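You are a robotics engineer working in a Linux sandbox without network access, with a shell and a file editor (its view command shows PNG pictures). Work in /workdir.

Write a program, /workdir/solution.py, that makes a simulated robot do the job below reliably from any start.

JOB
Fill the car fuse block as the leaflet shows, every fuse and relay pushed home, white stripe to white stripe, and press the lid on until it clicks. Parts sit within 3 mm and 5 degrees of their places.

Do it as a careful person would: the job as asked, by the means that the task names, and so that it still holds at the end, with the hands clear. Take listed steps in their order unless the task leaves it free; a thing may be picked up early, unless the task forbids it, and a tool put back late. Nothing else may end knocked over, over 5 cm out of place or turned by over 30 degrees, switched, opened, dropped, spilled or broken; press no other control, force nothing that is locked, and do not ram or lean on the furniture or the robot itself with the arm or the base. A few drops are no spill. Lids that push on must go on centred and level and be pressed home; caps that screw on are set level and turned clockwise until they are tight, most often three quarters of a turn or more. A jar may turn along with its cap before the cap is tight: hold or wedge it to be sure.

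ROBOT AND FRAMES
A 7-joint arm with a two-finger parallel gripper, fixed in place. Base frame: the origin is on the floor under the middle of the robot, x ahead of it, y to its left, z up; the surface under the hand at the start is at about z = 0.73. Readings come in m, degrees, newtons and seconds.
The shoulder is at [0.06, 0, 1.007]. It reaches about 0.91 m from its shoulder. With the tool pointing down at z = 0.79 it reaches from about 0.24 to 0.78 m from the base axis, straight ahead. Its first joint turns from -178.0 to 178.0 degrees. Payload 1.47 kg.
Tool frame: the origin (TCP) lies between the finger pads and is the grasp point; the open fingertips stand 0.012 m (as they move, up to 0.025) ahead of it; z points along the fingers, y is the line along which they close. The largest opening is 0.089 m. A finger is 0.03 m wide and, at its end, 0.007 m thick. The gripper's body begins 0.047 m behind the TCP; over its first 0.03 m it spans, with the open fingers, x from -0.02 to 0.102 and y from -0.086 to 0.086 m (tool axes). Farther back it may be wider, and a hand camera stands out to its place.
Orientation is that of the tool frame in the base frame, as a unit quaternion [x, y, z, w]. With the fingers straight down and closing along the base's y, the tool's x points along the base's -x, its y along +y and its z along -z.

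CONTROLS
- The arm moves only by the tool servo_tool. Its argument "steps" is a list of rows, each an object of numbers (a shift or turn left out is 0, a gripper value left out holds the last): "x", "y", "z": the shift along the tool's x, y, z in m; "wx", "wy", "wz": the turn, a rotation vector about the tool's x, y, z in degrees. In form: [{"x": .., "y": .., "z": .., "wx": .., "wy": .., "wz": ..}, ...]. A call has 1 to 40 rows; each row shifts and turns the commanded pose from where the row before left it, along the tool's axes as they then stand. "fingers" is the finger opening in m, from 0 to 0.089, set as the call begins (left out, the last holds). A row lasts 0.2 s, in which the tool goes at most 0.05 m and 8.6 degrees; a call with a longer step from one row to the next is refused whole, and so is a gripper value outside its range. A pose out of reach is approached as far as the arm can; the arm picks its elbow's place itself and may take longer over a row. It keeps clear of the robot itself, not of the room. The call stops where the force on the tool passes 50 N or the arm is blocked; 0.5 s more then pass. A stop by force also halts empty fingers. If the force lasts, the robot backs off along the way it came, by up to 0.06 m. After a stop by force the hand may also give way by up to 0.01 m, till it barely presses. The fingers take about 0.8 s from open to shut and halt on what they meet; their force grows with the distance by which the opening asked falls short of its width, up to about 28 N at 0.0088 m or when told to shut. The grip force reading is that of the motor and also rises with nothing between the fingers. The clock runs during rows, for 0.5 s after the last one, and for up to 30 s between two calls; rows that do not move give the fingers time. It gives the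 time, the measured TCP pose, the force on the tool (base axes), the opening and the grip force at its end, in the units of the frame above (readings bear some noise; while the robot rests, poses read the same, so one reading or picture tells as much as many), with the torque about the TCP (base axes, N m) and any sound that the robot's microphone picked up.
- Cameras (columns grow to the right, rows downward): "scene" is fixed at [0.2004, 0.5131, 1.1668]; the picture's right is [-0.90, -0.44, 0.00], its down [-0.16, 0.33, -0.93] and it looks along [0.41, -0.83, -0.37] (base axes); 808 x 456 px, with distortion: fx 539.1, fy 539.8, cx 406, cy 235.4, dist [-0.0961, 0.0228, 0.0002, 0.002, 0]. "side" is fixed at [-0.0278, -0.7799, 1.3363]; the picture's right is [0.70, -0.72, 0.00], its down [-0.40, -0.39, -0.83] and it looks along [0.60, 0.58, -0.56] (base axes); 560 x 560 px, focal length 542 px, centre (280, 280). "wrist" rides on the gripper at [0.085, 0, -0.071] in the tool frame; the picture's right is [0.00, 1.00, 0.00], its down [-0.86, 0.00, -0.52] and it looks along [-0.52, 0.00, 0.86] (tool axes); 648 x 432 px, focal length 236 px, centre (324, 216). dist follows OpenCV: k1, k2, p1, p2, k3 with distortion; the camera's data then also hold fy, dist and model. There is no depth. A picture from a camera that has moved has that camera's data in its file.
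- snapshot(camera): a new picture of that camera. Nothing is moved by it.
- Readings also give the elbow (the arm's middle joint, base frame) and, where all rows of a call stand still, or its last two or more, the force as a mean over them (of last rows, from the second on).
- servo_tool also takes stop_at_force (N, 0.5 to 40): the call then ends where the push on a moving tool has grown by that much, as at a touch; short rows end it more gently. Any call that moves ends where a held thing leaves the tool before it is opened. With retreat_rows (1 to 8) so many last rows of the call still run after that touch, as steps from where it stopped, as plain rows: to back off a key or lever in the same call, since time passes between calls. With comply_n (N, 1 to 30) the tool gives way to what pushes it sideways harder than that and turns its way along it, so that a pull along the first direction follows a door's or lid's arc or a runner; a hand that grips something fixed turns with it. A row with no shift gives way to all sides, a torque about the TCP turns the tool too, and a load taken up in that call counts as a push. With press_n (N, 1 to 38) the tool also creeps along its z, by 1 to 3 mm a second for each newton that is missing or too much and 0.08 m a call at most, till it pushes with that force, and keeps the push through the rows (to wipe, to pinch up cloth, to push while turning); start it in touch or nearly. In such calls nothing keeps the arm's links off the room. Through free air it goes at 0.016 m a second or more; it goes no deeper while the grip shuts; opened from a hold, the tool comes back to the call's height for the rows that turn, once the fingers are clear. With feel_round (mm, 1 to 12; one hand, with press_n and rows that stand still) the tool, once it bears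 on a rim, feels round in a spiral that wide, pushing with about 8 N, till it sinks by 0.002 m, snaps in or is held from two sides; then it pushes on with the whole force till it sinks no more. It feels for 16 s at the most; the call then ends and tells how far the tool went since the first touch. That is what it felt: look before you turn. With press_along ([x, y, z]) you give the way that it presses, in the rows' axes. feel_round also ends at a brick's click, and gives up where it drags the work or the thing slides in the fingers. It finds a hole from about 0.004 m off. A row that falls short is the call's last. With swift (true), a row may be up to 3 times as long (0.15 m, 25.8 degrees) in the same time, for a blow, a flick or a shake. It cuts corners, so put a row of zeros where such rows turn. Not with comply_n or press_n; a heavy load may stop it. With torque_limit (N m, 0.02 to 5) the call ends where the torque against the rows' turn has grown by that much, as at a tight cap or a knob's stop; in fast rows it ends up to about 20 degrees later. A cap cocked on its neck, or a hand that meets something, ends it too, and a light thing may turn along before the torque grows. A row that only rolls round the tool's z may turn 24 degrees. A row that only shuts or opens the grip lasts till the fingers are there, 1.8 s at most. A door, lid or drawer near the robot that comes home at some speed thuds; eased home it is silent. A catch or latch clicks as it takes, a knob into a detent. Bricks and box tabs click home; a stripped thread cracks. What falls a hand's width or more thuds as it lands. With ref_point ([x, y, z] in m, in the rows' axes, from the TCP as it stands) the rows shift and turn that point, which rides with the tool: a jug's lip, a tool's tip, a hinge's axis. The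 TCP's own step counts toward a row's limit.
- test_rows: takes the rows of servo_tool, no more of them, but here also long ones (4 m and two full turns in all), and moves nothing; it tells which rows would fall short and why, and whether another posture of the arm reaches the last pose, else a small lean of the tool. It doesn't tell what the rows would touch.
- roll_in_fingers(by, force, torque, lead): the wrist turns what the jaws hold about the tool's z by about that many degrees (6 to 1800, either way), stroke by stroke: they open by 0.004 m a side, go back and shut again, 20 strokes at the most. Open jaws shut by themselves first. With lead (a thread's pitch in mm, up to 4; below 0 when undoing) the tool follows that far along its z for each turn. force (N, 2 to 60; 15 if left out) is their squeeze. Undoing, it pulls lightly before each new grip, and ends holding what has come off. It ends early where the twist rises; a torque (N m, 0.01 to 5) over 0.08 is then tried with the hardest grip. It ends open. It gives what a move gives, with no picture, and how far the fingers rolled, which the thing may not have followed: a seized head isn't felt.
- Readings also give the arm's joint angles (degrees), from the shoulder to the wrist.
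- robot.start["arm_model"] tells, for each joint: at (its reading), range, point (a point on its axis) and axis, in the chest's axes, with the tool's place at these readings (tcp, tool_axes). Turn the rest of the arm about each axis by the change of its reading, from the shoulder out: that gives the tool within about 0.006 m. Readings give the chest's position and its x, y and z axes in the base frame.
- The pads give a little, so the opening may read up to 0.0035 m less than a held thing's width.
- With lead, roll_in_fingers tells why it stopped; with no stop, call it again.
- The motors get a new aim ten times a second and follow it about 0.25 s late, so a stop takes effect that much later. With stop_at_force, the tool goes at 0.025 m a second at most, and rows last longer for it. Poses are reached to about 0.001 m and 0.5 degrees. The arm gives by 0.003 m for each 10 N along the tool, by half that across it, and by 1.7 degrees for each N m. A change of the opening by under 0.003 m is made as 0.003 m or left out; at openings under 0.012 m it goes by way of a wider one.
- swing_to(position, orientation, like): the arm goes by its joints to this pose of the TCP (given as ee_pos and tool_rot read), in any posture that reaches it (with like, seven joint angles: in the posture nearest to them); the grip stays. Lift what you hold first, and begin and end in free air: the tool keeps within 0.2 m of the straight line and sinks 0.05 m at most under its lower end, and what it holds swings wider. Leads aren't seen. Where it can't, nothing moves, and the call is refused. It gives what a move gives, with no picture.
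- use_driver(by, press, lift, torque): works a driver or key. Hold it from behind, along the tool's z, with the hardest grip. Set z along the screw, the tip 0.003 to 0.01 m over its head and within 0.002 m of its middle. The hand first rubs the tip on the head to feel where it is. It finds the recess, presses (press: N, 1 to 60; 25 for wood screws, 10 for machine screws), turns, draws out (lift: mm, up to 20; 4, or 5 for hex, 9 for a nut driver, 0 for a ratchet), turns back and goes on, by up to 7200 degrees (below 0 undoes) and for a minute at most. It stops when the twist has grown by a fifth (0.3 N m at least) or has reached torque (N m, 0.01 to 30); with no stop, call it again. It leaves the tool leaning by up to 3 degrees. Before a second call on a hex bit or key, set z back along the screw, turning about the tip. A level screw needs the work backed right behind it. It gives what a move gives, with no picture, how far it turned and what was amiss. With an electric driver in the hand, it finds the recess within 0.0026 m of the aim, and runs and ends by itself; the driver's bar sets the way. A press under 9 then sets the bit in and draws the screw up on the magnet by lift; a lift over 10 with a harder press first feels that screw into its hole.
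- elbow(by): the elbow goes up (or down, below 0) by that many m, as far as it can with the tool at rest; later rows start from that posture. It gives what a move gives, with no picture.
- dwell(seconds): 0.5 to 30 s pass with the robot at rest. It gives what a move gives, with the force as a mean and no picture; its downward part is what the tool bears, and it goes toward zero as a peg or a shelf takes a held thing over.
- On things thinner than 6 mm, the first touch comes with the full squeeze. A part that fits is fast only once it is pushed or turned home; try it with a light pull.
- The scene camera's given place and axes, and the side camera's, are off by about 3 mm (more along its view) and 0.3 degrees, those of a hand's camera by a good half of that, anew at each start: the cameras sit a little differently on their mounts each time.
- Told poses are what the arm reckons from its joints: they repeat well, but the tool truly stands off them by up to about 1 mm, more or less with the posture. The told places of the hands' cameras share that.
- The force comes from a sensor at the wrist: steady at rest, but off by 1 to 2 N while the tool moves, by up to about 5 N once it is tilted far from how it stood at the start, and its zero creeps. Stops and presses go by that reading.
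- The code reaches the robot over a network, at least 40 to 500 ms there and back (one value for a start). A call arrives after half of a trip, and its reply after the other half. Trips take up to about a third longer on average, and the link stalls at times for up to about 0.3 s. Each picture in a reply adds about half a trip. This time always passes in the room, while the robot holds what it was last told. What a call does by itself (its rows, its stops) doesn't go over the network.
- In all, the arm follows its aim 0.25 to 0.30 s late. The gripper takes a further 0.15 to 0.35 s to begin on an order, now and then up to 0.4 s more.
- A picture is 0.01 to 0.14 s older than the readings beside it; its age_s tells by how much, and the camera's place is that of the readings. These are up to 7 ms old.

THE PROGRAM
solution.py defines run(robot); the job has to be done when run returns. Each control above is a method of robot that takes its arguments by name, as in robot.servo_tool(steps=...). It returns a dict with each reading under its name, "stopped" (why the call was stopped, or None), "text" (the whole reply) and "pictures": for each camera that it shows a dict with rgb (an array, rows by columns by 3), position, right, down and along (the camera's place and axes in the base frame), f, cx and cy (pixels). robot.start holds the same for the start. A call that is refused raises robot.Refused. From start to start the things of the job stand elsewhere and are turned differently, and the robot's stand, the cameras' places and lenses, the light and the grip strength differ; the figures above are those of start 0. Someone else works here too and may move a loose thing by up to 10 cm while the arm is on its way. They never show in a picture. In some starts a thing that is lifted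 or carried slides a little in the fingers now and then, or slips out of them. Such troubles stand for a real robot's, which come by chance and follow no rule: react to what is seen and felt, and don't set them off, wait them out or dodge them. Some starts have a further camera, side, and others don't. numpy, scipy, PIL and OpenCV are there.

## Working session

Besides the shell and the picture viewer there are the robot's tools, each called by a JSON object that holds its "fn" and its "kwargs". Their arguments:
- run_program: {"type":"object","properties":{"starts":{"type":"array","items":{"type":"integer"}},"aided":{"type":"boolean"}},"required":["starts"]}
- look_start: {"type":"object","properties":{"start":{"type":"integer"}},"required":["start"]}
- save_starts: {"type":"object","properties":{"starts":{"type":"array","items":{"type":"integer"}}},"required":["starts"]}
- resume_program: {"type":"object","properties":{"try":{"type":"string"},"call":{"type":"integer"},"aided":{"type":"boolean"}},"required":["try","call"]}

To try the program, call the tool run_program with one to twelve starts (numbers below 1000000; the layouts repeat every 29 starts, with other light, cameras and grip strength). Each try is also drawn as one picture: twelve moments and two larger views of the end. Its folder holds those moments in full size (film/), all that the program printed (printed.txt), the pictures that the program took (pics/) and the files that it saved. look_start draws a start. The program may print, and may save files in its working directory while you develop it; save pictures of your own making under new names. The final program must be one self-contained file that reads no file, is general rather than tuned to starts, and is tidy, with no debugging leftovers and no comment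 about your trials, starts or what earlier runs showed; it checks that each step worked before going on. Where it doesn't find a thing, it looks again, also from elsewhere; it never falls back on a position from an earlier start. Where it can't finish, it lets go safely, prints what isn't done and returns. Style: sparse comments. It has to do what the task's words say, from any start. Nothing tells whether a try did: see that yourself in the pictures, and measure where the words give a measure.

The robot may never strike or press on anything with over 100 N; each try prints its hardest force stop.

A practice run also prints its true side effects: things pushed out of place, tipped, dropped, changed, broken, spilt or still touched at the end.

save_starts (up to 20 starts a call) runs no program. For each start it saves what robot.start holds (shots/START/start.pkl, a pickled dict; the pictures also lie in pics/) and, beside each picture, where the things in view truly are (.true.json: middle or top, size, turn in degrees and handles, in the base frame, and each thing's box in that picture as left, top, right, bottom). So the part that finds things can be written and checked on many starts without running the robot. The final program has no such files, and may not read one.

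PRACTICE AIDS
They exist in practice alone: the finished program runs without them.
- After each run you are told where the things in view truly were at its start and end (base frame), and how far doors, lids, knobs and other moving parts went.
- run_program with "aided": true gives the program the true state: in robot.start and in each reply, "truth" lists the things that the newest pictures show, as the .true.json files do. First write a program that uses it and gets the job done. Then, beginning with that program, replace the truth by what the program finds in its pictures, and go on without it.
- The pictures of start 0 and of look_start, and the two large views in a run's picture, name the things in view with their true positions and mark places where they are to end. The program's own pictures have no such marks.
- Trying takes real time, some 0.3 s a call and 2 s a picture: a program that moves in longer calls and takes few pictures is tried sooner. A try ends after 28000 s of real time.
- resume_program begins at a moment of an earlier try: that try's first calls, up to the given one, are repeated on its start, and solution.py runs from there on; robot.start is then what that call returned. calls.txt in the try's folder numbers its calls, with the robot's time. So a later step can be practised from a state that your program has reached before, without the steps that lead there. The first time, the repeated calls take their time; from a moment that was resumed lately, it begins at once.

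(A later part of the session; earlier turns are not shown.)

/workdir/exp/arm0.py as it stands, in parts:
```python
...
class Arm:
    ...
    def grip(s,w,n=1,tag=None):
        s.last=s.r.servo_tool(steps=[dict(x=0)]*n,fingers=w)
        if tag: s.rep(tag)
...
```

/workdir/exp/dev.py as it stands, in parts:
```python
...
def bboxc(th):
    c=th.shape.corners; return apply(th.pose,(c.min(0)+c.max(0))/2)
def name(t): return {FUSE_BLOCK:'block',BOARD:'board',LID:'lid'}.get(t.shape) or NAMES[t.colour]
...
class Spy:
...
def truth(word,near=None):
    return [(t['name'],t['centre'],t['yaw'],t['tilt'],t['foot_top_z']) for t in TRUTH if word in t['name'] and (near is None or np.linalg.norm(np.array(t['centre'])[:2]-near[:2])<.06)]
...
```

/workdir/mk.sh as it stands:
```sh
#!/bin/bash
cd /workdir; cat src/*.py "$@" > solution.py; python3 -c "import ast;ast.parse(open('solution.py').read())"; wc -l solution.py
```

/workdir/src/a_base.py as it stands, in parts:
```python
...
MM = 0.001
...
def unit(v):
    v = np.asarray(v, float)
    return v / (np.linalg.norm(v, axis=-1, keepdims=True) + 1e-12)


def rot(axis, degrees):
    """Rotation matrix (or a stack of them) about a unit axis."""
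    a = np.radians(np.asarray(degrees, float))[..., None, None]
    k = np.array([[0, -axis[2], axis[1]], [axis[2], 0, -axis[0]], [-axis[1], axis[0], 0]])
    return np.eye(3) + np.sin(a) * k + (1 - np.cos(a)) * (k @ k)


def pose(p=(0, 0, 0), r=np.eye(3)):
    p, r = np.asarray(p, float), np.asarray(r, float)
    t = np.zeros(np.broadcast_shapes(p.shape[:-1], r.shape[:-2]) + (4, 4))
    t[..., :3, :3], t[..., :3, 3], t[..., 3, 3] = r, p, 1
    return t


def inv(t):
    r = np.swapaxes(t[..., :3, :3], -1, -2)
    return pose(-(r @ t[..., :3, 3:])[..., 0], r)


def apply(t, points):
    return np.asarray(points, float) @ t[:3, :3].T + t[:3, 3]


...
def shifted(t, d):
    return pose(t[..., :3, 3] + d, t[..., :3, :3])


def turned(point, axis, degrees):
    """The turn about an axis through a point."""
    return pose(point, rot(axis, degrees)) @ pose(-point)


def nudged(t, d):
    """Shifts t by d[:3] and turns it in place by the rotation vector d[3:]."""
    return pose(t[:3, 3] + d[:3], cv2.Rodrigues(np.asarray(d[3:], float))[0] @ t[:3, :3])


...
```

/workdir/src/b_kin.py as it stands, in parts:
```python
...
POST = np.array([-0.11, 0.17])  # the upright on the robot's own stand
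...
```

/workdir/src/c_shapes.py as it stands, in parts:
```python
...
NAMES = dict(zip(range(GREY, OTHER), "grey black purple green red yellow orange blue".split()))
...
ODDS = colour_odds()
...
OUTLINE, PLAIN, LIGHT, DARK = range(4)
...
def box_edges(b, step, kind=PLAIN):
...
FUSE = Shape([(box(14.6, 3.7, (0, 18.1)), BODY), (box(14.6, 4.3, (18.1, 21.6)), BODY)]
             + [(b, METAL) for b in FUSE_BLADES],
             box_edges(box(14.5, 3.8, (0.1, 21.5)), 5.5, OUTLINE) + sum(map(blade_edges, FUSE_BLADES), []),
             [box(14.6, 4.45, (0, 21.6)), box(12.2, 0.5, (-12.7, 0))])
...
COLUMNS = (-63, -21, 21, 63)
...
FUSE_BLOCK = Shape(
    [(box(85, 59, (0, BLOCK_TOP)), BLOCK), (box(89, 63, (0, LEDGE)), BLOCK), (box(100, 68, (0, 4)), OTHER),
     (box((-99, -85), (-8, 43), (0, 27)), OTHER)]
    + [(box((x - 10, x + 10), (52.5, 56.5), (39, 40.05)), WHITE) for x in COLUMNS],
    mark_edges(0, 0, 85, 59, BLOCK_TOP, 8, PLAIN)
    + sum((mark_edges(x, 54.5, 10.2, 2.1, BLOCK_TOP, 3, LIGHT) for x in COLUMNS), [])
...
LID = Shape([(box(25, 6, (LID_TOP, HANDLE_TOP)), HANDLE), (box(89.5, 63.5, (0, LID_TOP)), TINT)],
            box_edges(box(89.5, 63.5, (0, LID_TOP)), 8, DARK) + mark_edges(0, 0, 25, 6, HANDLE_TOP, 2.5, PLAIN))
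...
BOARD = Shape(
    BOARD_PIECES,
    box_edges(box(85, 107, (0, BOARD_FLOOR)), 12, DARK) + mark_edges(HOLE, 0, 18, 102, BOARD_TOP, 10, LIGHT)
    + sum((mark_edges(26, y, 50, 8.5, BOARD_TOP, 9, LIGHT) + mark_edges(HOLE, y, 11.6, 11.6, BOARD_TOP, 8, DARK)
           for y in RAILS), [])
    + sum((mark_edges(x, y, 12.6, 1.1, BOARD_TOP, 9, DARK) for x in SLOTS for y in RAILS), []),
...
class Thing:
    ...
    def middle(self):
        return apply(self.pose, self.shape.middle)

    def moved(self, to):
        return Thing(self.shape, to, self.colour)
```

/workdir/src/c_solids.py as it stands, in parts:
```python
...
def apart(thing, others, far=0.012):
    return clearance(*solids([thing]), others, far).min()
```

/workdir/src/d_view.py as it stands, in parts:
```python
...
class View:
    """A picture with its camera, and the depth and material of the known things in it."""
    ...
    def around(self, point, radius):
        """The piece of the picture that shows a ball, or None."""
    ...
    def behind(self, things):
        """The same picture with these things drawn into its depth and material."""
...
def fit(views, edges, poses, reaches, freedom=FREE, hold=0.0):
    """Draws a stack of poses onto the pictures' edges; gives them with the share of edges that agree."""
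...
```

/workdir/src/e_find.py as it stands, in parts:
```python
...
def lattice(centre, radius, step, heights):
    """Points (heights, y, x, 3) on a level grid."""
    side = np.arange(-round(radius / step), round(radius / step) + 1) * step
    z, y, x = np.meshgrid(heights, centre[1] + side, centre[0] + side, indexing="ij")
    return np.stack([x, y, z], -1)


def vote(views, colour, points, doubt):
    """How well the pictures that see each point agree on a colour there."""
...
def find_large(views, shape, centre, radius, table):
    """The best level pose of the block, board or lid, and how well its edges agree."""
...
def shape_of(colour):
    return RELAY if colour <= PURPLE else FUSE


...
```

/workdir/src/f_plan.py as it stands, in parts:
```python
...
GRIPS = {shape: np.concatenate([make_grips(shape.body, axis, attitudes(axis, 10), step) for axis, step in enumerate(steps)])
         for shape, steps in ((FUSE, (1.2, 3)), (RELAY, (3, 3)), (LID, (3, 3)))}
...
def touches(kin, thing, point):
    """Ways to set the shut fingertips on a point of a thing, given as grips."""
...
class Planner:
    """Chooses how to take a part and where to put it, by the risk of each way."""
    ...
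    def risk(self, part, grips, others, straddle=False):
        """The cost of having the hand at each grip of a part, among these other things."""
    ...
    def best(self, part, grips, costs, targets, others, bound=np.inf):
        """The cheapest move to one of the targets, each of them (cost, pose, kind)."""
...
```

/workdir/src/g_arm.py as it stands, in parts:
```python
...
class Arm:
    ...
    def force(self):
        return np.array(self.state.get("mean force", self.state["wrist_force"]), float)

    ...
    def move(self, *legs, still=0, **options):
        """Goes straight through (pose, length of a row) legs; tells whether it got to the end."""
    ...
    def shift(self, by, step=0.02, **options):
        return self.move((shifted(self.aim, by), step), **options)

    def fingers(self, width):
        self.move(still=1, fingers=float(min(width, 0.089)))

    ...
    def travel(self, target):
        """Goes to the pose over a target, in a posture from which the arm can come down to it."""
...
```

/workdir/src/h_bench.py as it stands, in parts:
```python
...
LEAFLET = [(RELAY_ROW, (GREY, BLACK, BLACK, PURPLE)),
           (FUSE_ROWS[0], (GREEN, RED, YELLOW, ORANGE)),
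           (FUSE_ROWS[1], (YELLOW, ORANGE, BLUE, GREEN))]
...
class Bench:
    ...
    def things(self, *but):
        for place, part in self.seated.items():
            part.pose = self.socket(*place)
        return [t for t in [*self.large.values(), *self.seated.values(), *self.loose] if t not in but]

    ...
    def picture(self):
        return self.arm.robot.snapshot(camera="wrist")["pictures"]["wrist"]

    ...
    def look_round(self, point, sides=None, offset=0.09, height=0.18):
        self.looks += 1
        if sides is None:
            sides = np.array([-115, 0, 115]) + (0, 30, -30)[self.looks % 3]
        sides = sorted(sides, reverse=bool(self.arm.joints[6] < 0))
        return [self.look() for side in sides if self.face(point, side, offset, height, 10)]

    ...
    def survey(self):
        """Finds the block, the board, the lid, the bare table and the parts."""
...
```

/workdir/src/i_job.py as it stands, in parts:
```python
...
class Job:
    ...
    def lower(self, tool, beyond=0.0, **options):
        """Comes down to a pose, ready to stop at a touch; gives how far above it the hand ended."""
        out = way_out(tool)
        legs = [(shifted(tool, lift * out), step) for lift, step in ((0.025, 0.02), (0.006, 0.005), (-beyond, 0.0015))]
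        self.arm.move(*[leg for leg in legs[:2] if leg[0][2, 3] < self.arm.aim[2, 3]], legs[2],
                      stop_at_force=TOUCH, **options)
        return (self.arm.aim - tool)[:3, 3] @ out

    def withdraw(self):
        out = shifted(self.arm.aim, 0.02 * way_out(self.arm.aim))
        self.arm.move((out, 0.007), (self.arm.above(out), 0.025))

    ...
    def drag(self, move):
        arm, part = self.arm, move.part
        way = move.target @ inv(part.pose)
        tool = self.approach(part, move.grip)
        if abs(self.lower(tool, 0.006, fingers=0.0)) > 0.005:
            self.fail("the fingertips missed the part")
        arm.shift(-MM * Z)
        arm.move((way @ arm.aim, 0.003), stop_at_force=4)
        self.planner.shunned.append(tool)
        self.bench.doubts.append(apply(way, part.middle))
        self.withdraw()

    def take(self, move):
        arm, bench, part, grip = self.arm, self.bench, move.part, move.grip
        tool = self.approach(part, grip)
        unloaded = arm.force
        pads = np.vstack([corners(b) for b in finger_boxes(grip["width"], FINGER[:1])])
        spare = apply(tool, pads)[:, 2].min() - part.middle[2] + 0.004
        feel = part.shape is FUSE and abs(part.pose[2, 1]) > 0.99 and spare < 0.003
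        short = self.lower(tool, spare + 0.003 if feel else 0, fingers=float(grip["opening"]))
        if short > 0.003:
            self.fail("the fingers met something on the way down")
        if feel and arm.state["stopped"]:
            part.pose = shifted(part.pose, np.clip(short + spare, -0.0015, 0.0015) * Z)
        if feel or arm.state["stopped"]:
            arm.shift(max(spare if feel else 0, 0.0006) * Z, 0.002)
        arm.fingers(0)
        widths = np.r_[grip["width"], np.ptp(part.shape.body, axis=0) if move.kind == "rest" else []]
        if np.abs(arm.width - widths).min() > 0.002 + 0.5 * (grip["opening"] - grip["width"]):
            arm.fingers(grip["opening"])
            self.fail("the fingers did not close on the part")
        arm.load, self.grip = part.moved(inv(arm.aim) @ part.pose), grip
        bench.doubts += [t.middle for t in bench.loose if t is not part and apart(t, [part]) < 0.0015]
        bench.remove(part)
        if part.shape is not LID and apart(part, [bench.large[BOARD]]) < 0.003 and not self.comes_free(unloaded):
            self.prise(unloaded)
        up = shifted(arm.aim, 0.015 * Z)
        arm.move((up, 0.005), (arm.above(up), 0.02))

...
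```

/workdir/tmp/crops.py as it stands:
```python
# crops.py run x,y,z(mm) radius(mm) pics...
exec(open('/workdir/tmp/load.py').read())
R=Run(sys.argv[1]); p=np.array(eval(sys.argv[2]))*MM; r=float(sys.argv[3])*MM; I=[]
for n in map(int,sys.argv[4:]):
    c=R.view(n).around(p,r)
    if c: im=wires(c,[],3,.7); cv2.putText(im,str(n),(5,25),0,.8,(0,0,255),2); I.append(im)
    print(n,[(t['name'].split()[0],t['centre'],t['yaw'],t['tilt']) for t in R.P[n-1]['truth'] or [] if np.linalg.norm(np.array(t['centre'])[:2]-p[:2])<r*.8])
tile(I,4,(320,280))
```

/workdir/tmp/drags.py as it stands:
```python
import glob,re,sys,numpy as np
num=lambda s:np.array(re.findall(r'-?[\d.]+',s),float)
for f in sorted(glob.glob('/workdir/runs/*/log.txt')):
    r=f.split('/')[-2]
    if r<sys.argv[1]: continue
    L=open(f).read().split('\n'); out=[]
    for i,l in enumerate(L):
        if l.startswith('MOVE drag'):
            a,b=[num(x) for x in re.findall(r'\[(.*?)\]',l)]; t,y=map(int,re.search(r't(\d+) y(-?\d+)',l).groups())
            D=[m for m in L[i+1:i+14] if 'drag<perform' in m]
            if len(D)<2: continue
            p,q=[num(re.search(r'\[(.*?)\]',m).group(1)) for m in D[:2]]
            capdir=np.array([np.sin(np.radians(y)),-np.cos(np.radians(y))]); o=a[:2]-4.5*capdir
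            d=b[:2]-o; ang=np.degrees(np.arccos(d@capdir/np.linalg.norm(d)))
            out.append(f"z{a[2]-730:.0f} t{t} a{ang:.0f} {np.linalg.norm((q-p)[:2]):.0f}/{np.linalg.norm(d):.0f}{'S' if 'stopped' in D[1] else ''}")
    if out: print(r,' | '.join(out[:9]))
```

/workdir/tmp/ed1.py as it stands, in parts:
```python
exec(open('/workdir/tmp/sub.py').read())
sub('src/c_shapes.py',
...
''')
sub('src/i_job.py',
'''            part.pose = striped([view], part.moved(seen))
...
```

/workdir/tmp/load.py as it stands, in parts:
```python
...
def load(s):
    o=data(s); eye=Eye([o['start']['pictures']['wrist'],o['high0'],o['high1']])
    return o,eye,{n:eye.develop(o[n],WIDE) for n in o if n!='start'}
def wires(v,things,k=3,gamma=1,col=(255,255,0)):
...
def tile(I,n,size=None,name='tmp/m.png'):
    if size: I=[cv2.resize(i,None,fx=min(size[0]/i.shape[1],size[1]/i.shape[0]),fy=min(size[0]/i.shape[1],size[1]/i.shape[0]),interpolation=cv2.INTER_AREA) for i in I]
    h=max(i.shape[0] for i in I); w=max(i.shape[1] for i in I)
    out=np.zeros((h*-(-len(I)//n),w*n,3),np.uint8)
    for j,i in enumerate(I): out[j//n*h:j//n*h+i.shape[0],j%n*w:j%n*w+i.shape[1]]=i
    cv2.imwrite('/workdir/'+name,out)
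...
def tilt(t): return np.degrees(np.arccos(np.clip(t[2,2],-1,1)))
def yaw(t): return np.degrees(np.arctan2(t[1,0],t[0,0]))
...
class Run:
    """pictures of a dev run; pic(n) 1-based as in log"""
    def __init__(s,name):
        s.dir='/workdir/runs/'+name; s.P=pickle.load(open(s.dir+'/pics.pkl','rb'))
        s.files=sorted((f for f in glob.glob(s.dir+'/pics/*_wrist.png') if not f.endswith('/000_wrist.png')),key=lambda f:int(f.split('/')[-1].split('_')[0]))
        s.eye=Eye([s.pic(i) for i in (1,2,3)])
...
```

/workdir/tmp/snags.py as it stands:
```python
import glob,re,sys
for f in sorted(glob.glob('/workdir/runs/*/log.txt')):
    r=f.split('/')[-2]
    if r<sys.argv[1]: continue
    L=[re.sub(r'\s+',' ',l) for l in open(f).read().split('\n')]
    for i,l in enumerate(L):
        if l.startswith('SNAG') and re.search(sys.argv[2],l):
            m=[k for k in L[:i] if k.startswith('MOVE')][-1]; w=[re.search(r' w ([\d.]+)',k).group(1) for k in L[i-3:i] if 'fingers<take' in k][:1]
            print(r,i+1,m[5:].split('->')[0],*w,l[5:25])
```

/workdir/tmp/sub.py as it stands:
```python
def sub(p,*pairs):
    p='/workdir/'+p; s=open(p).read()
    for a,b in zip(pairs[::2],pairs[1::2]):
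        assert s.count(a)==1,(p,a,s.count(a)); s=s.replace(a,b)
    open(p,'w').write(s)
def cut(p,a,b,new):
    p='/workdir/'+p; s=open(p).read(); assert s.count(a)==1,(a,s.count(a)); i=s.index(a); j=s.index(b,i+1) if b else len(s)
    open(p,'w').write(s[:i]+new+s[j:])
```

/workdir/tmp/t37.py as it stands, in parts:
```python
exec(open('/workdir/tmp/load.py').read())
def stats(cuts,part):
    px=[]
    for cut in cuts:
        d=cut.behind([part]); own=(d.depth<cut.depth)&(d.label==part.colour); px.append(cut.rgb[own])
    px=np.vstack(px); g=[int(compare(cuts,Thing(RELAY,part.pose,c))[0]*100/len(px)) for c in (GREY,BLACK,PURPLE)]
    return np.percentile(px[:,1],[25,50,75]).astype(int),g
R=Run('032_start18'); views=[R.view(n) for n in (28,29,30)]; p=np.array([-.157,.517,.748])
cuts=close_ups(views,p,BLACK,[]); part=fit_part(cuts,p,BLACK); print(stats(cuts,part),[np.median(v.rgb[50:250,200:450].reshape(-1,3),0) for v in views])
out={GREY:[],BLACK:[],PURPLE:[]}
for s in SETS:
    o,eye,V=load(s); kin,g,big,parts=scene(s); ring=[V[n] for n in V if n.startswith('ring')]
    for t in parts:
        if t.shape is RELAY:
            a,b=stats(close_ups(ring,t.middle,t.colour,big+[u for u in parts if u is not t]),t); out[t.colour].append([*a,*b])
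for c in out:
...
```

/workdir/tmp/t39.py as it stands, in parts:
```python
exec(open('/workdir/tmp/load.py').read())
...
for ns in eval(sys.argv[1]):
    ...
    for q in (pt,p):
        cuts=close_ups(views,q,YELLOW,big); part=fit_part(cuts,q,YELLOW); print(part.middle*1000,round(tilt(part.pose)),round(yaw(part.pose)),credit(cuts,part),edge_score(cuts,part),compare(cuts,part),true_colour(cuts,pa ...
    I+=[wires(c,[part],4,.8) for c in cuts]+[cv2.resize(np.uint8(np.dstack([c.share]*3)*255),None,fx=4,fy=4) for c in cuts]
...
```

```bash
cd /workdir && cat > tmp/ed2.py <<'E'
exec(open('/workdir/tmp/sub.py').read())
sub('src/i_job.py',
'''        widths = np.r_[grip["width"], np.ptp(part.shape.body, axis=0) if move.kind == "rest" else []]
        if np.abs(arm.width - widths).min() > 0.002 + 0.5 * (grip["opening"] - grip["width"]):
''','''        as_planned = abs(arm.width - grip["width"]) < 0.002 + 0.5 * (grip["opening"] - grip["width"])
        by_body = np.abs(arm.width - np.ptp(part.shape.body, axis=0)).min() < 0.002
        if not (as_planned or (by_body and move.kind == "rest")):
''')
E
python3 tmp/ed2.py; cp tmp/scenes.pkl tmp/scenes_old.pkl; (OMP_NUM_THREADS=1 python3 tmp/t10.py 2>&1 | cut -c1-120 > tmp/o10.txt &) ; sed -i 's/fit_part(cuts,q,YELLOW)/fit_part(cuts,q,YELLOW,big,g)/' tmp/t39.py; sed -i 's/fit_part(cuts,p,BLACK)/fit_part(cuts,p,BLACK,[],scene(18)[1])/' tmp/t37.py; export OMP_NUM_THREADS=1; python3 tmp/t39.py "(48,49,50),(55,56,57)" | cut -c1-60; python3 tmp/t37.py | grep -v "^ \[\|^\[\[" | cut -c1-100; sleep 20; cat tmp/o10.txt
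```

```text
vote 0.6025229 [603.3 286.4 738. ]
[608.02 286.66 739.82] 179 -179 0.6000267233411867 0.6000267
[607.84 286.4  739.7 ] 178 -180 0.5814551497725128 0.5814551
vote 0.6258156 [608.3 286.4 733. ]
[608.31 286.26 739.9 ] 179 -2 0.6040938781294859 0.604093878
[608.32 286.26 739.89] 179 178 0.6048185489332484 0.60481854
(array([48, 57, 68]), [117, 230, -47]) [array([224.86, 187.17, 140.24], dtype=float32), array([229.6
grey 18
margin [ 94 111 113 135 144 155]
black 36
margin [115 128 137 138 142 145]
purple 18
margin [335 343 346 348 349 350]
```

```bash
cd /workdir && cat tmp/o10.txt; cat > exp/e10.py <<'E'

def run(robot):
    job=Job(Spy(robot)); arm=job.arm; b=job.bench; b.survey(); P=job.planner=Planner(arm.kin,arm.ground); board=b.large[BOARD]
    def tr(t):
        c=[u for u in TRUTH if (name(t) in u['name'])]; u=min(c,key=lambda u:np.linalg.norm(np.array(u['centre'])-bboxc(t))); return np.array(u['centre']),u['yaw'],u['tilt']
    def refresh(t,y0):
        c,y,tl=tr(t); t.pose=nudged(t.pose,np.r_[0,0,0,0,0,np.radians(y-y0)]); t.pose=shifted(t.pose,(c-bboxc(t))*[1,1,0])
    flat=[p for p in b.loose if p.shape is FUSE and abs(p.middle[2]-.7428)<.001 and abs(p.pose[2,1])>.99]
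    flat.sort(key=lambda p:-abs(p.pose[:3,2]@board.pose[:3,0]))
    V=[(1,4,None),(1,15,None),(2,15,None),(0,15,3),(.3,15,None)]; k=0
    for part in flat[:2]:
      for rep in range(10):
        depth,sf,pn=V[k%5]; k+=1
        x=apply(inv(board.pose),part.middle)[0]; d=board.pose[:3,0]*(.03 if x<.025 else -.03)
        others=b.things(part); up=1
        top=part.middle+part.pose[:3,up]*np.sign(part.pose[2,up])*np.ptp(part.shape.body[:,up])/2
        grips=np.concatenate([touches(arm.kin,part,top+side*part.pose[:3,j]) for j in (0,2) for side in (.003,-.003)])
        costs=grips['cost']+P.risk(part,grips,others)
        m=P.best(part,grips,costs,[(0,shifted(part.pose,d),'drag')],others)
        if not m.part: print('none'); break
        tool=part.pose@m.grip['hold']; arm.travel(tool); b.picture(); c0,y0,_=tr(part); B0,by0,_=tr(board)
        job.lower(tool,.006,fingers=0.); 
        if depth: arm.shift(-depth*MM*Z)
        f0=arm.force[2]; a=arm.tool[:3,3]
        arm.shift(d,.003,stop_at_force=sf,**({'press_n':pn} if pn else {})); f1=arm.force; e=arm.tool[:3,3]; st=bool(arm.state['stopped']); arm.aim=arm.tool
        job.withdraw(); arm.fingers(.06); b.picture(); c1,y1,t1=tr(part); B1,_,_=tr(board); u=unit(d)
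        print(f"{depth},{sf},{pn} a{np.degrees(np.arccos(u@part.pose[:3,2])):.0f} hand {(e-a)@u*1000:.0f}{'S'*st} part {(c1-c0)@u*1000:.0f} y{y1-y0:.0f} board {np.linalg.norm(B1-B0)*1000:.0f} F {f0:.1f} {f1[2]:.1f}")
        refresh(part,y0); refresh(board,by0)
        if abs(t1-87)>2: break
E
./mk.sh exp/dev.py exp/e10.py
```

```text
1886 solution.py
```

{"fn": "run_program", "kwargs": {"starts": [12,5,2,14], "aided": true}}

```text
start 12: the program ran to its end; ended at 87 s after 50 calls; force stops 0; side effects: none; picture: runs/033_start12/film.png
truly, at the start (base frame, m): car fuse block middle [0.557, -0.223, 0.75], turned 24.0 degrees; green maxi fuse middle [0.547, -0.077, 0.742], turned -9.0 degrees; red maxi fuse middle [0.483, 0.037, 0.738], turned 13.0 degrees; yellow maxi fuse middle [0.667, 0.012, 0.743], turned -15.0 degrees; orange maxi fuse middle [0.55, 0.014, 0.743], turned -159.0 degrees; yellow maxi fuse middle [0.5, 0.115, 0.734], turned 165.0 degrees; orange maxi fuse middle [0.577, 0.096, 0.739], turned 100.0 degrees; blue maxi fuse middle [0.717, -0.102, 0.734], turned -56.0 degrees; green maxi fuse middle [0.615, 0.027, 0.749], turned -91.0 degrees; grey cube relay middle [0.634, 0.129, 0.744], turned 87.0 degrees; black cube relay middle [0.664, -0.056, 0.753], turned 58.0 degrees; black cube relay middle [0.726, 0.084, 0.746], turned 6.0 degrees; purple cube relay middle [0.591, 0.128, 0.744], turned 117.0 degrees; fuse block lid middle [0.549, -0.467, 0.758], turned 136.0 degrees; fuse and relay board middle [0.607, -0.002, 0.742], turned -90.0 degrees
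truly, at the end (base frame, m): car fuse block middle [0.557, -0.223, 0.75], turned 24.0 degrees; green maxi fuse middle [0.546, -0.074, 0.742], turned 0.0 degrees; red maxi fuse middle [0.483, 0.037, 0.738], turned 13.0 degrees; yellow maxi fuse middle [0.667, -0.01, 0.743], turned -14.0 degrees; orange maxi fuse middle [0.551, 0.014, 0.743], turned -159.0 degrees; yellow maxi fuse middle [0.5, 0.115, 0.734], turned 165.0 degrees; orange maxi fuse middle [0.577, 0.096, 0.739], turned 100.0 degrees; blue maxi fuse middle [0.717, -0.102, 0.734], turned -56.0 degrees; green maxi fuse middle [0.615, 0.027, 0.749], turned -91.0 degrees; grey cube relay middle [0.634, 0.129, 0.744], turned 87.0 degrees; black cube relay middle [0.664, -0.057, 0.753], turned 58.0 degrees; black cube relay middle [0.727, 0.084, 0.746], turned 6.0 degrees; purple cube relay middle [0.591, 0.128, 0.744], turned 117.0 degrees; fuse block lid middle [0.549, -0.467, 0.758], turned 136.0 degrees; fuse and relay board middle [0.607, -0.002, 0.742], turned -90.0 degrees; fuse block leaflet middle [0.879, -0.192, 0.863], turned -96.0 degrees
1,4,None a170 hand 6S part 3 y9 board 0 F 2.1 2.7
1,15,None a16 hand 28 part 22 y1 board 0 F 1.8 3.9
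none

start 5: the program ran to its end; ended at 264 s after 129 calls; force stops 0; side effects: none; picture: runs/033_start5/film.png
truly, at the start (base frame, m): car fuse block middle [0.68, 0.199, 0.75], turned -118.0 degrees; green maxi fuse middle [0.506, 0.349, 0.743], turned -135.0 degrees; red maxi fuse middle [0.483, 0.264, 0.734], turned 123.0 degrees; yellow maxi fuse middle [0.491, 0.493, 0.734], turned 124.0 degrees; orange maxi fuse middle [0.531, 0.393, 0.743], turned -148.0 degrees; yellow maxi fuse middle [0.594, 0.413, 0.743], turned -50.0 degrees; orange maxi fuse middle [0.662, 0.376, 0.734], turned -33.0 degrees; blue maxi fuse middle [0.437, 0.492, 0.734], turned -5.0 degrees; green maxi fuse middle [0.558, 0.45, 0.743], turned 48.0 degrees; grey cube relay middle [0.53, 0.527, 0.744], turned 19.0 degrees; black cube relay middle [0.546, 0.307, 0.753], turned -62.0 degrees; black cube relay middle [0.382, 0.404, 0.744], turned 24.0 degrees; purple cube relay middle [0.444, 0.31, 0.744], turned -156.0 degrees; fuse block lid middle [0.889, 0.031, 0.758], turned -100.0 degrees; fuse and relay board middle [0.537, 0.392, 0.742], turned -45.0 degrees
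truly, at the end (base frame, m): car fuse block middle [0.68, 0.199, 0.75], turned -118.0 degrees; green maxi fuse middle [0.517, 0.34, 0.743], turned -135.0 degrees; red maxi fuse middle [0.483, 0.264, 0.734], turned 123.0 degrees; yellow maxi fuse middle [0.491, 0.493, 0.734], turned 124.0 degrees; orange maxi fuse middle [0.531, 0.393, 0.743], turned -148.0 degrees; yellow maxi fuse middle [0.594, 0.413, 0.743], turned -50.0 degrees; orange maxi fuse middle [0.662, 0.376, 0.734], turned -34.0 degrees; blue maxi fuse middle [0.437, 0.492, 0.734], turned -5.0 degrees; green maxi fuse middle [0.56, 0.447, 0.743], turned 48.0 degrees; grey cube relay middle [0.53, 0.527, 0.744], turned 19.0 degrees; black cube relay middle [0.554, 0.3, 0.753], turned -57.0 degrees; black cube relay middle [0.382, 0.404, 0.744], turned 24.0 degrees; purple cube relay middle [0.444, 0.31, 0.744], turned -156.0 degrees; fuse block lid middle [0.889, 0.031, 0.758], turned -100.0 degrees; fuse and relay board middle [0.537, 0.392, 0.742], turned -45.0 degrees; fuse block leaflet middle [0.876, 0.44, 0.863], turned -57.0 degrees
1,4,None a177 hand 29 part 29 y0 board 0 F 2.1 2.6
1,15,None a3 hand 29 part 28 y0 board 0 F 2.1 2.1
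2,15,None a177 hand 29 part 33 y0 board 0 F 3.0 3.0
0,15,3 a3 hand 29 part 30 y0 board 0 F 1.0 3.4
0.3,15,None a177 hand 30 part 0 y0 board 0 F 1.0 0.7
1,4,None a177 hand 28S part 22 y0 board 0 F 2.9 1.2
1,15,None a3 hand 30 part 26 y0 board 0 F 1.3 2.4
2,15,None a177 hand 28 part 28 y0 board 0 F 3.5 2.9
0,15,3 a3 hand 29 part 26 y0 board 0 F 0.5 2.7
0.3,15,None a177 hand 31 part 13 y0 board 0 F 0.1 -0.7
1,4,None a4 hand 7S part 4 y0 board 0 F 1.9 2.9
none

start 2: the program ran to its end; ended at 356 s after 211 calls; force stops 0; side effects: none; picture: runs/033_start2/film.png
truly, at the start (base frame, m): car fuse block middle [0.673, 0.161, 0.75], turned 60.0 degrees; green maxi fuse middle [0.611, 0.4, 0.743], turned 25.0 degrees; red maxi fuse middle [0.484, 0.372, 0.743], turned 34.0 degrees; yellow maxi fuse middle [0.66, 0.359, 0.735], turned 15.0 degrees; orange maxi fuse middle [0.7, 0.385, 0.734], turned 82.0 degrees; yellow maxi fuse middle [0.367, 0.41, 0.734], turned -2.0 degrees; orange maxi fuse middle [0.471, 0.289, 0.74], turned 2.0 degrees; blue maxi fuse middle [0.568, 0.468, 0.751], turned -135.0 degrees; green maxi fuse middle [0.634, 0.336, 0.734], turned -72.0 degrees; grey cube relay middle [0.444, 0.491, 0.744], turned 69.0 degrees; black cube relay middle [0.432, 0.431, 0.744], turned 128.0 degrees; black cube relay middle [0.529, 0.534, 0.744], turned -84.0 degrees; purple cube relay middle [0.665, 0.446, 0.749], turned 0.0 degrees; fuse block lid middle [0.92, 0.054, 0.758], turned 133.0 degrees; fuse and relay board middle [0.537, 0.392, 0.742], turned -45.0 degrees
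truly, at the end (base frame, m): car fuse block middle [0.673, 0.161, 0.75], turned 60.0 degrees; green maxi fuse middle [0.584, 0.432, 0.743], turned 43.0 degrees; red maxi fuse middle [0.51, 0.348, 0.743], turned 45.0 degrees; yellow maxi fuse middle [0.66, 0.359, 0.735], turned 15.0 degrees; orange maxi fuse middle [0.7, 0.385, 0.734], turned 82.0 degrees; yellow maxi fuse middle [0.367, 0.41, 0.734], turned -2.0 degrees; orange maxi fuse middle [0.471, 0.289, 0.739], turned 2.0 degrees; blue maxi fuse middle [0.568, 0.469, 0.751], turned -135.0 degrees; green maxi fuse middle [0.634, 0.336, 0.734], turned -72.0 degrees; grey cube relay middle [0.444, 0.491, 0.744], turned 69.0 degrees; black cube relay middle [0.432, 0.431, 0.744], turned 128.0 degrees; black cube relay middle [0.529, 0.534, 0.744], turned -84.0 degrees; purple cube relay middle [0.666, 0.447, 0.748], turned 1.0 degrees; fuse block lid middle [0.92, 0.054, 0.758], turned 133.0 degrees; fuse and relay board middle [0.537, 0.393, 0.742], turned -45.0 degrees; fuse block leaflet middle [0.941, 0.409, 0.863], turned -35.0 degrees
1,4,None a11 hand 14S part 7 y2 board 0 F 1.5 2.3
1,15,None a9 hand 30 part 23 y3 board 0 F 2.1 2.6
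2,15,None a6 hand 28 part 25 y2 board 0 F 3.1 3.5
0,15,3 a175 hand 30 part 31 y0 board 0 F 0.2 2.4
0.3,15,None a5 hand 29 part 4 y1 board 0 F -0.2 -0.2
1,4,None a4 hand 7S part 0 y2 board 0 F 1.5 2.0
1,15,None a3 hand 30 part 23 y1 board 0 F 1.8 2.4
2,15,None a177 hand 28 part 34 y0 board 0 F 3.0 2.8
0,15,3 a3 hand 30 part 28 y0 board 0 F 0.0 2.9
0.3,15,None a177 hand 30 part 9 y0 board 0 F -0.1 -0.6
1,4,None a160 hand 30 part 33 y0 board 0 F 1.3 1.9
1,15,None a20 hand 30 part 24 y3 board 0 F 1.3 2.5
2,15,None a163 hand 29 part 33 y3 board 0 F 3.0 2.7
0,15,3 a14 hand 29 part 24 y2 board 0 F 0.1 3.4
0.3,15,None a167 hand 31 part 24 y6 board 0 F -0.3 0.0
1,4,None a7 hand 30 part 22 y3 board 0 F 1.4 2.7
1,15,None a176 hand 31 part 33 y-1 board 0 F 1.3 2.2
2,15,None a5 hand 29 part 29 y1 board 0 F 2.3 2.9
0,15,3 a176 hand 28 part 28 y0 board 0 F 0.1 4.5
0.3,15,None a4 hand 30 part 11 y1 board 1 F -0.1 -0.4

start 14: the program ran to its end; ended at 351 s after 214 calls; force stops 1, the hardest at 50 N; side effects: none; picture: runs/033_start14/film.png
truly, at the start (base frame, m): car fuse block middle [0.667, -0.292, 0.75], turned 10.0 degrees; green maxi fuse middle [0.666, -0.17, 0.743], turned -24.0 degrees; red maxi fuse middle [0.741, -0.158, 0.734], turned -89.0 degrees; yellow maxi fuse middle [0.727, 0.003, 0.734], turned 40.0 degrees; orange maxi fuse middle [0.666, -0.091, 0.743], turned 176.0 degrees; yellow maxi fuse middle [0.55, -0.123, 0.743], turned -171.0 degrees; orange maxi fuse middle [0.61, -0.114, 0.743], turned 174.0 degrees; blue maxi fuse middle [0.466, -0.092, 0.734], turned 55.0 degrees; green maxi fuse middle [0.606, -0.17, 0.743], turned 173.0 degrees; grey cube relay middle [0.635, -0.04, 0.761], turned 90.0 degrees; black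 cube relay middle [0.511, 0.004, 0.744], turned 99.0 degrees; black cube relay middle [0.566, 0.023, 0.744], turned 146.0 degrees; purple cube relay middle [0.63, 0.017, 0.744], turned -30.0 degrees; fuse block lid middle [0.593, -0.504, 0.758], turned -85.0 degrees; fuse and relay board middle [0.607, -0.102, 0.742], turned -90.0 degrees
truly, at the end (base frame, m): car fuse block middle [0.667, -0.292, 0.75], turned 10.0 degrees; green maxi fuse middle [0.659, -0.195, 0.738], turned -8.0 degrees; red maxi fuse middle [0.741, -0.158, 0.734], turned -89.0 degrees; yellow maxi fuse middle [0.727, 0.003, 0.734], turned 40.0 degrees; orange maxi fuse middle [0.666, -0.129, 0.743], turned 176.0 degrees; yellow maxi fuse middle [0.55, -0.124, 0.743], turned -171.0 degrees; orange maxi fuse middle [0.61, -0.117, 0.743], turned 175.0 degrees; blue maxi fuse middle [0.466, -0.092, 0.734], turned 55.0 degrees; green maxi fuse middle [0.606, -0.183, 0.743], turned 174.0 degrees; grey cube relay middle [0.635, -0.04, 0.761], turned 90.0 degrees; black cube relay middle [0.511, 0.004, 0.744], turned 99.0 degrees; black cube relay middle [0.566, 0.023, 0.744], turned 146.0 degrees; purple cube relay middle [0.63, 0.017, 0.744], turned -30.0 degrees; fuse block lid middle [0.593, -0.504, 0.758], turned -85.0 degrees; fuse and relay board middle [0.607, -0.102, 0.742], turned -90.0 degrees; fuse block leaflet middle [0.908, -0.307, 0.863], turned -92.0 degrees
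1,4,None a175 hand 30 part 33 y0 board 0 F 2.4 2.4
1,15,None a175 hand 30 part 30 y0 board 0 F 2.2 3.1
2,15,None a5 hand 29 part 29 y0 board 0 F 3.7 3.2
0,15,3 a175 hand 29 part 29 y0 board 0 F 0.7 4.0
0.3,15,None a5 hand 31 part 27 y0 board 0 F 0.7 1.9
1,4,None a175 hand 29 part 29 y0 board 0 F 2.0 3.4
1,15,None a5 hand 31 part 29 y0 board 0 F 2.1 2.8
2,15,None a175 hand 29 part 30 y0 board 0 F 3.8 3.2
0,15,3 a5 hand 30 part 28 y0 board 0 F 0.8 2.6
0.3,15,None a175 hand 30 part 0 y0 board 0 F 0.1 0.2
1,4,None a174 hand 30 part 30 y0 board 0 F 2.4 3.1
1,15,None a6 hand 25S part 23 y0 board 0 F 2.0 1.0
2,15,None a174 hand 30 part 27 y0 board 0 F 4.5 5.1
0,15,3 a6 hand 30 part 27 y0 board 0 F 1.0 3.1
0.3,15,None a174 hand 30 part 2 y0 board 0 F 2.1 1.3
1,4,None a174 hand 30 part 19 y0 board 0 F 4.1 1.4
1,15,None a6 hand 30 part 23 y0 board 0 F 1.9 2.6
2,15,None a174 hand 29 part 25 y1 board 0 F 4.1 4.2
0,15,3 a5 hand 30 part 28 y0 board 0 F 0.9 2.8
0.3,15,None a175 hand 31 part 1 y0 board 0 F 0.8 -0.3
```

```bash
cd /workdir && cat tmp/o10.txt; tmp/G 033_start14 "passed|25S" 200; grep -n "stopped in row" runs/033_start14/log.txt | grep -v "lower<" | cut -c1-200; grep -n "limit\|50" runs/033_start14/calls.txt | grep -i "limit\|passed" | cut -c1-250; tmp/L 032_start13 184 194 170
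```

```text
0 12 9.6s [0.72 0.34] hor -0.20 3042 
1 12 9.6s [1.38 0.16] hor -0.12 3203 
2 12 8.9s [0.69 0.5 ] hor -0.16 2876 
3 12 9.4s [0.96 0.41] hor -0.16 3432 
4 12 9.1s [0.87 0.39] hor -0.21 2892 
5 12 9.0s [0.5 0.5] hor -0.16 2819 
8 12 9.3s [1.   0.11] hor -0.12 3031 
9 12 12.1s [0.69 0.5 ] hor 0.02 3268 
10 12 12.9s [0.73 0.44] hor -0.15 3070 
11 12 10.5s [0.65 0.5 ] hor -0.14 3175 
12 12 9.6s [0.71 0.5 ] hor -0.13 2992 
13 12 17.4s [0.73 0.5 ] hor -0.18 3084 
16 12 16.2s [1.2 0.5] hor -0.16 2825 
18 12 9.1s [0.87 0.5 ] hor -0.16 2721 
20 12 10.5s [0.67 0.5 ] hor -0.16 2997 
21 12 9.4s [0.9  0.39] hor -0.23 2992 
22 12 9.4s [0.68 0.5 ] hor -0.15 2985 
23 12 9.0s [0.83 0.5 ] hor -0.20 2971 
138: 229.1 run<<module> {sf: 15} [607.2 -113.1 771.6] F [-0.6 0.4 1. ] w 0.0 stopped in row 10: the force on the tool passed its limit at 
138:   229.1 run<<module> {'stop_at_force': 15} [ 607.2 -113.1  771.6] F [-0.6  0.4  1. ] w 0.0 stopped in row 10: the force on the tool passed its limit at 
 324.4 lower<push_home {sf: 3} [ 546.1 -205.8 826. ] F [0. 0.4 0.6] w 0.0 stopped in row 7 
 short 6.8
 325.6 bear<push_home [ 545.6 -205.6 825.9] F [ 1.7 -0.4 5.4] w 0.0 
 326.8 bear<push_home [ 545.8 -205.4 825.8] F [-0.8 0.9 12.2] w 0.0 
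 327.9 bear<push_home [ 545.4 -205.4 825.4] F [-0.3 1. 17. ] w 0.0 
 329.1 bear<push_home [ 545.5 -205.3 824.8] F [-0.6 0.5 21.8] w 0.0 
 330.2 bear<push_home [ 545.1 -205.3 824.3] F [-0.3 0.4 26.5] w 0.0 
 331.3 bear<push_home [ 544.4 -204.6 820.5] F [-0.4 0.4 2.7] w 0.0 stopped in row 2: the force on the tool passed its limit at heard: snap
 332.2 bear<push_home [ 545. -204.8 820.5] F [-0.2 0.2 0.3] w 0.0 
 333.8 withdraw<push_home [ 544.5 -204.9 849.7] F [-0.2 -0.1 0.1] w 0.0 
MOVE stand 1.30 <purple [482.3 -18.7 747.8] t90 y30> lean -35,60 w28 g0.11 -> [570. 206. 742.3]
```

```bash
cd /workdir
cat > tmp/ed3.py <<'E'
exec(open('/workdir/tmp/sub.py').read())
sub('src/i_job.py','''        arm.shift(-MM * Z)
        arm.move((way @ arm.aim, 0.003), stop_at_force=4)
''','''        arm.shift(-0.0017 * Z)
        arm.move((way @ arm.aim, 0.003), stop_at_force=15)
''')
E
python3 tmp/ed3.py; cat > exp/e9.py <<'E'

def run(robot):
    job=Job(Spy(robot)); arm=job.arm; b=job.bench
    T0=arm.tool; survey(b); P=job.planner=Planner(arm.kin,arm.ground); B=b.large[FUSE_BLOCK]
    def true_lid():
        t=truth('lid')[0]; c=np.array(t[1]); best=None
        lid=Thing(LID,pose(c,rot(Z,t[2]))@pose([0,0,-.028]))
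        d=unit(np.r_[c[:2]-B.pose[:2,3],0]); k=np.abs(d@B.pose[:3,:2]).argmax(); d=B.pose[:3,k]*np.sign(d@B.pose[:3,k])
        return lid.moved(turned(c,np.cross(Z,d),t[3])@lid.pose)
    for off,ya in (((.09,0),0),((0,-.06),10),((.012,.015),0),((.02,-.025),25),(None,0)):
        b.picture(); c=np.array(truth('lid')[0][1]); print(len(PICS),truth('lid'))
        b.look_round(c+[.02,-.02,0],(-50,50),-.03,.25)
        b.look_round(c+[.02,-.02,0],(-115,0,115),.12,.24)
        if off is None: break
        lid=b.large[LID]=true_lid(); G=GRIPS[LID]; cost=G['cost']+P.risk(lid,G,b.things(lid),True); g=G[cost.argmin()]; print(cost.min())
        tool=lid.pose@g['hold']; arm.travel(tool); job.lower(tool,fingers=.03); arm.fingers(0); print(arm.width)
        arm.shift(.07*Z); tgt=B.pose@pose([*off,.072],rot(Z,ya+180*(lid.pose[:3,0]@B.pose[:3,0]<0)))@g['hold']
        arm.move((shifted(tgt,.04*Z),.02),(tgt,.02),still=2); arm.fingers(.089); arm.shift(.08*Z)
        pickle.dump(PICS,open('pics.pkl','wb'))
    pickle.dump(PICS,open('pics.pkl','wb'))
E
./mk.sh exp/dev.py exp/e8.py exp/e9.py
```

```text
1894 solution.py
```

{"fn": "resume_program", "kwargs": {"try": "029_start4", "call": 654, "aided": true}}

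```text
start 4: the program ran to its end; ended at 1367 s after 129 calls; force stops 1, the hardest at 50 N; side effects: none; picture: runs/034_start4/film.png
truly, at the start (base frame, m): car fuse block middle [0.576, 0.209, 0.75], turned -128.0 degrees; green maxi fuse middle [0.506, 0.603, 0.734], turned -73.0 degrees; red maxi fuse middle [0.572, 0.366, 0.739], turned -37.0 degrees; yellow maxi fuse middle [0.51, 0.34, 0.743], turned 24.0 degrees; orange maxi fuse middle [0.664, 0.449, 0.734], turned -52.0 degrees; yellow maxi fuse middle [0.482, 0.282, 0.739], turned -129.0 degrees; orange maxi fuse middle [0.579, 0.544, 0.734], turned -59.0 degrees; blue maxi fuse middle [0.427, 0.334, 0.738], turned -23.0 degrees; green maxi fuse middle [0.629, 0.396, 0.734], turned -158.0 degrees; grey cube relay middle [0.39, 0.501, 0.744], turned -81.0 degrees; black cube relay middle [0.462, 0.554, 0.744], turned 143.0 degrees; black cube relay middle [0.336, 0.434, 0.744], turned 96.0 degrees; purple cube relay middle [0.495, 0.433, 0.753], turned 165.0 degrees; fuse block lid middle [0.77, 0.069, 0.758], turned -88.0 degrees
truly, at the end (base frame, m): car fuse block middle [0.576, 0.209, 0.75], turned -128.0 degrees; green maxi fuse middle [0.61, 0.262, 0.775], turned -128.0 degrees; red maxi fuse middle [0.584, 0.229, 0.775], turned -128.0 degrees; yellow maxi fuse middle [0.584, 0.282, 0.775], turned -128.0 degrees; orange maxi fuse middle [0.558, 0.249, 0.775], turned 52.0 degrees; yellow maxi fuse middle [0.559, 0.196, 0.775], turned 52.0 degrees; orange maxi fuse middle [0.533, 0.162, 0.775], turned 52.0 degrees; blue maxi fuse middle [0.532, 0.216, 0.775], turned 52.0 degrees; green maxi fuse middle [0.507, 0.183, 0.775], turned -128.0 degrees;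 grey cube relay middle [0.643, 0.237, 0.777], turned 52.0 degrees; black cube relay middle [0.617, 0.204, 0.777], turned 52.0 degrees; black cube relay middle [0.591, 0.171, 0.777], turned 52.0 degrees; purple cube relay middle [0.565, 0.137, 0.777], turned 52.0 degrees; fuse block lid middle [0.549, 0.205, 0.812], turned -101.0 degrees; fuse and relay board middle [0.497, 0.428, 0.742], turned -45.0 degrees; fuse block leaflet middle [0.922, 0.437, 0.863], turned -51.0 degrees
4 [('fuse block lid', [0.648, 0.16, 0.787], -129.0, 32, [0.73, 0.844])]
0.13438106747291229
0.0121
10 [('fuse block lid', [0.512, 0.122, 0.79], -127.0, 22, [0.73, 0.85])]
0.11189940576677221
0.0121
16 [('fuse block lid', [0.516, 0.256, 0.788], -131.0, 29, [0.73, 0.846])]
0.10449357829469531
0.0121
22 [('fuse block lid', [0.585, 0.19, 0.797], -128.0, 7, [0.756, 0.837])]
0.10457224601518347
0.0121
28 [('fuse block lid', [0.549, 0.205, 0.812], -101.0, 11, [0.768, 0.857])]
```

```bash
cd /workdir && cp -r runs/034_start4 data/lid34 && rm -rf data/lid34/film && sed -i "s|s.dir='/workdir/runs/'+name;|s.dir='/workdir/'+('data/' if name[0]>'9' else 'runs/')+name;|" tmp/load.py && cat > tmp/t42.py <<'E'
exec(open('/workdir/tmp/load.py').read())
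R=Run('lid34')
B=Thing(FUSE_BLOCK,pose([.576,.209,.73],rot(Z,-128)))
known=[B,Thing(BOARD,pose([.497,.427,.73],rot(Z,-45)))]+[Thing(shape_of(k),B.pose@pose(np.array([COLUMNS[c],y,40])*MM),k) for y,ks in LEAFLET for c,k in enumerate(ks)]
def perched(views,known,centre,z):
    grid = lattice(centre, 0.14, 0.005, z + np.arange(0.04, 0.135, 0.005))
    votes = ndimage.gaussian_filter(vote([view.behind(known) for view in views], HANDLE, grid, 1), 1)
    turns = [rot(Z, a) @ rot(X, b) @ rot(Y, c) for a in range(0, 180, 20) for b in (-30, 0, 30) for c in (-20, 0, 20)]
    outline = np.array(box_edges(LID.body, 4, OUTLINE)); out=[]
    for _ in range(3):
        point = grid[np.unravel_index(votes.argmax(), votes.shape)]; v=votes.max()
        votes[np.linalg.norm(grid - point, axis=-1) < 0.03] = 0
        cuts = [view.behind(known).seeking(HANDLE) for view in views]
        poses, score = fit(cuts, outline, pose(point, turns) @ pose(-LID.middle), (9, 7, 5, 4, 3, 2, 2))
        score *= poses[:, 2, 2] > 0.6
        h=poses[score.argmax()]; about=pose(LID.middle)
        for view in views: view.share=None
        P,S=fit(views, LID.edges, h@about@pose(r=[rot(X,a)@rot(Y,b) for a in (-12,-6,0,6,12) for b in (-4,0,4)])@inv(about), (6,4, 3, 2, 1.5))
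        print('  ',point*1000,round(v,2),'handle %.2f t%.0f'%(score.max(),tilt(h)),'lid %.2f'%S.max(),bboxc(Thing(LID,P[S.argmax()]))*1000,round(tilt(P[S.argmax()])),round(yaw(P[S.argmax()])))
        out.append((S.max(),Thing(LID,P[S.argmax()])))
    return max(out,key=lambda t:t[0])[::-1]
_s=View.seeking
def seeking(self,colour):
    rivals = [m for m in (TABLE, RAIL, OTHER, *NAMES) if m != colour]+[TINT]*(colour==HANDLE)*3
    odds = ODDS[colour][self.cell]
    self.share = odds / (odds + ODDS[self.label, self.cell] + 0.3 * ODDS[rivals].sum(0)[self.cell]); return self
if len(sys.argv)>1: View.seeking=seeking
I=[]
for n in (4,10,16,22,28):
    t=[u for u in R.P[n-1]['truth'] if 'lid' in u['name']][0]; c=np.array(t['centre'])+[.02,-.02,0]
    level,s=find_large([R.view(n+1),R.view(n+2)],LID,c,.15,.73); print(t['centre'],t['tilt'],t['yaw'],'level %.2f'%s,level.middle*1000,'%.3f'%apart(level,known))
    views=[R.view(k) for k in range(n+3,n+6)]
    lid,s=perched(views,known,c,.73)
    v=views[1].around(lid.middle,.09).behind(known).seeking(HANDLE); I+=[wires(v,[lid],1),np.uint8(np.dstack([v.share]*3)*255)]
tile(I,4,(320,260))
E
python3 tmp/t42.py 1
```

```text
[0.648, 0.16, 0.787] 32 -129.0 level 0.10 [652.03 159.07 777.  ] -0.032
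   [653. 150. 800.] 0.6 handle 0.46 t31 lid 0.51 [646.85 160.03 786.99] 31 51
   [673. 170. 810.] 0.41 handle 0.22 t31 lid 0.28 [659.68 175.99 786.85] 31 51
   [643. 165. 770.] 0.39 handle 0.18 t44 lid 0.19 [633.46 156.4  763.56] 45 71
[0.512, 0.122, 0.79] 22 -127.0 level 0.14 [512.93 125.12 777.  ] -0.032
   [507. 117. 815.] 0.62 handle 0.29 t23 lid 0.44 [511.34 121.42 788.99] 21 53
   [497.  97. 795.] 0.49 handle 0.14 t20 lid 0.26 [501.98 109.11 782.98] 22 53
   [432.  97. 770.] 0.48 handle 0.09 t47 lid 0.14 [447.65 102.1  764.24] 52 -10
[0.516, 0.256, 0.788] 29 -131.0 level 0.12 [511.33 259.6  777.  ] -0.032
   [501. 256. 810.] 0.55 handle 0.36 t26 lid 0.54 [516.13 255.06 787.71] 29 49
   [481. 241. 790.] 0.46 handle 0.14 t23 lid 0.21 [485.01 232.27 773.97] 30 53
   [456. 236. 770.] 0.42 handle 0.11 t17 lid 0.15 [459.47 223.59 747.4 ] 27 47
[0.585, 0.19, 0.797] 7 -128.0 level 0.11 [651.27 259.01 777.  ] -0.032
   [580. 180. 820.] 0.56 handle 0.36 t9 lid 0.51 [583.81 190.2  795.94] 7 52
   [645. 235. 800.] 0.54 handle 0.14 t48 lid 0.16 [631.43 227.36 789.61] 47 152
   [595. 205. 810.] 0.42 handle 0.21 t33 lid 0.29 [584.8  200.74 798.69] 19 56
[0.549, 0.205, 0.812] 11 -101.0 level 0.08 [537.24 116.24 777.  ] -0.032
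   [544. 210. 835.] 0.64 handle 0.34 t12 lid 0.49 [548.21 205.   811.43] 11 79
   [484. 140. 800.] 0.55 handle 0.10 t35 lid 0.18 [492.12 133.93 776.77] 26 163
   [484. 205. 770.] 0.47 handle 0.12 t44 lid 0.20 [492.69 200.75 759.29] 36 76
```

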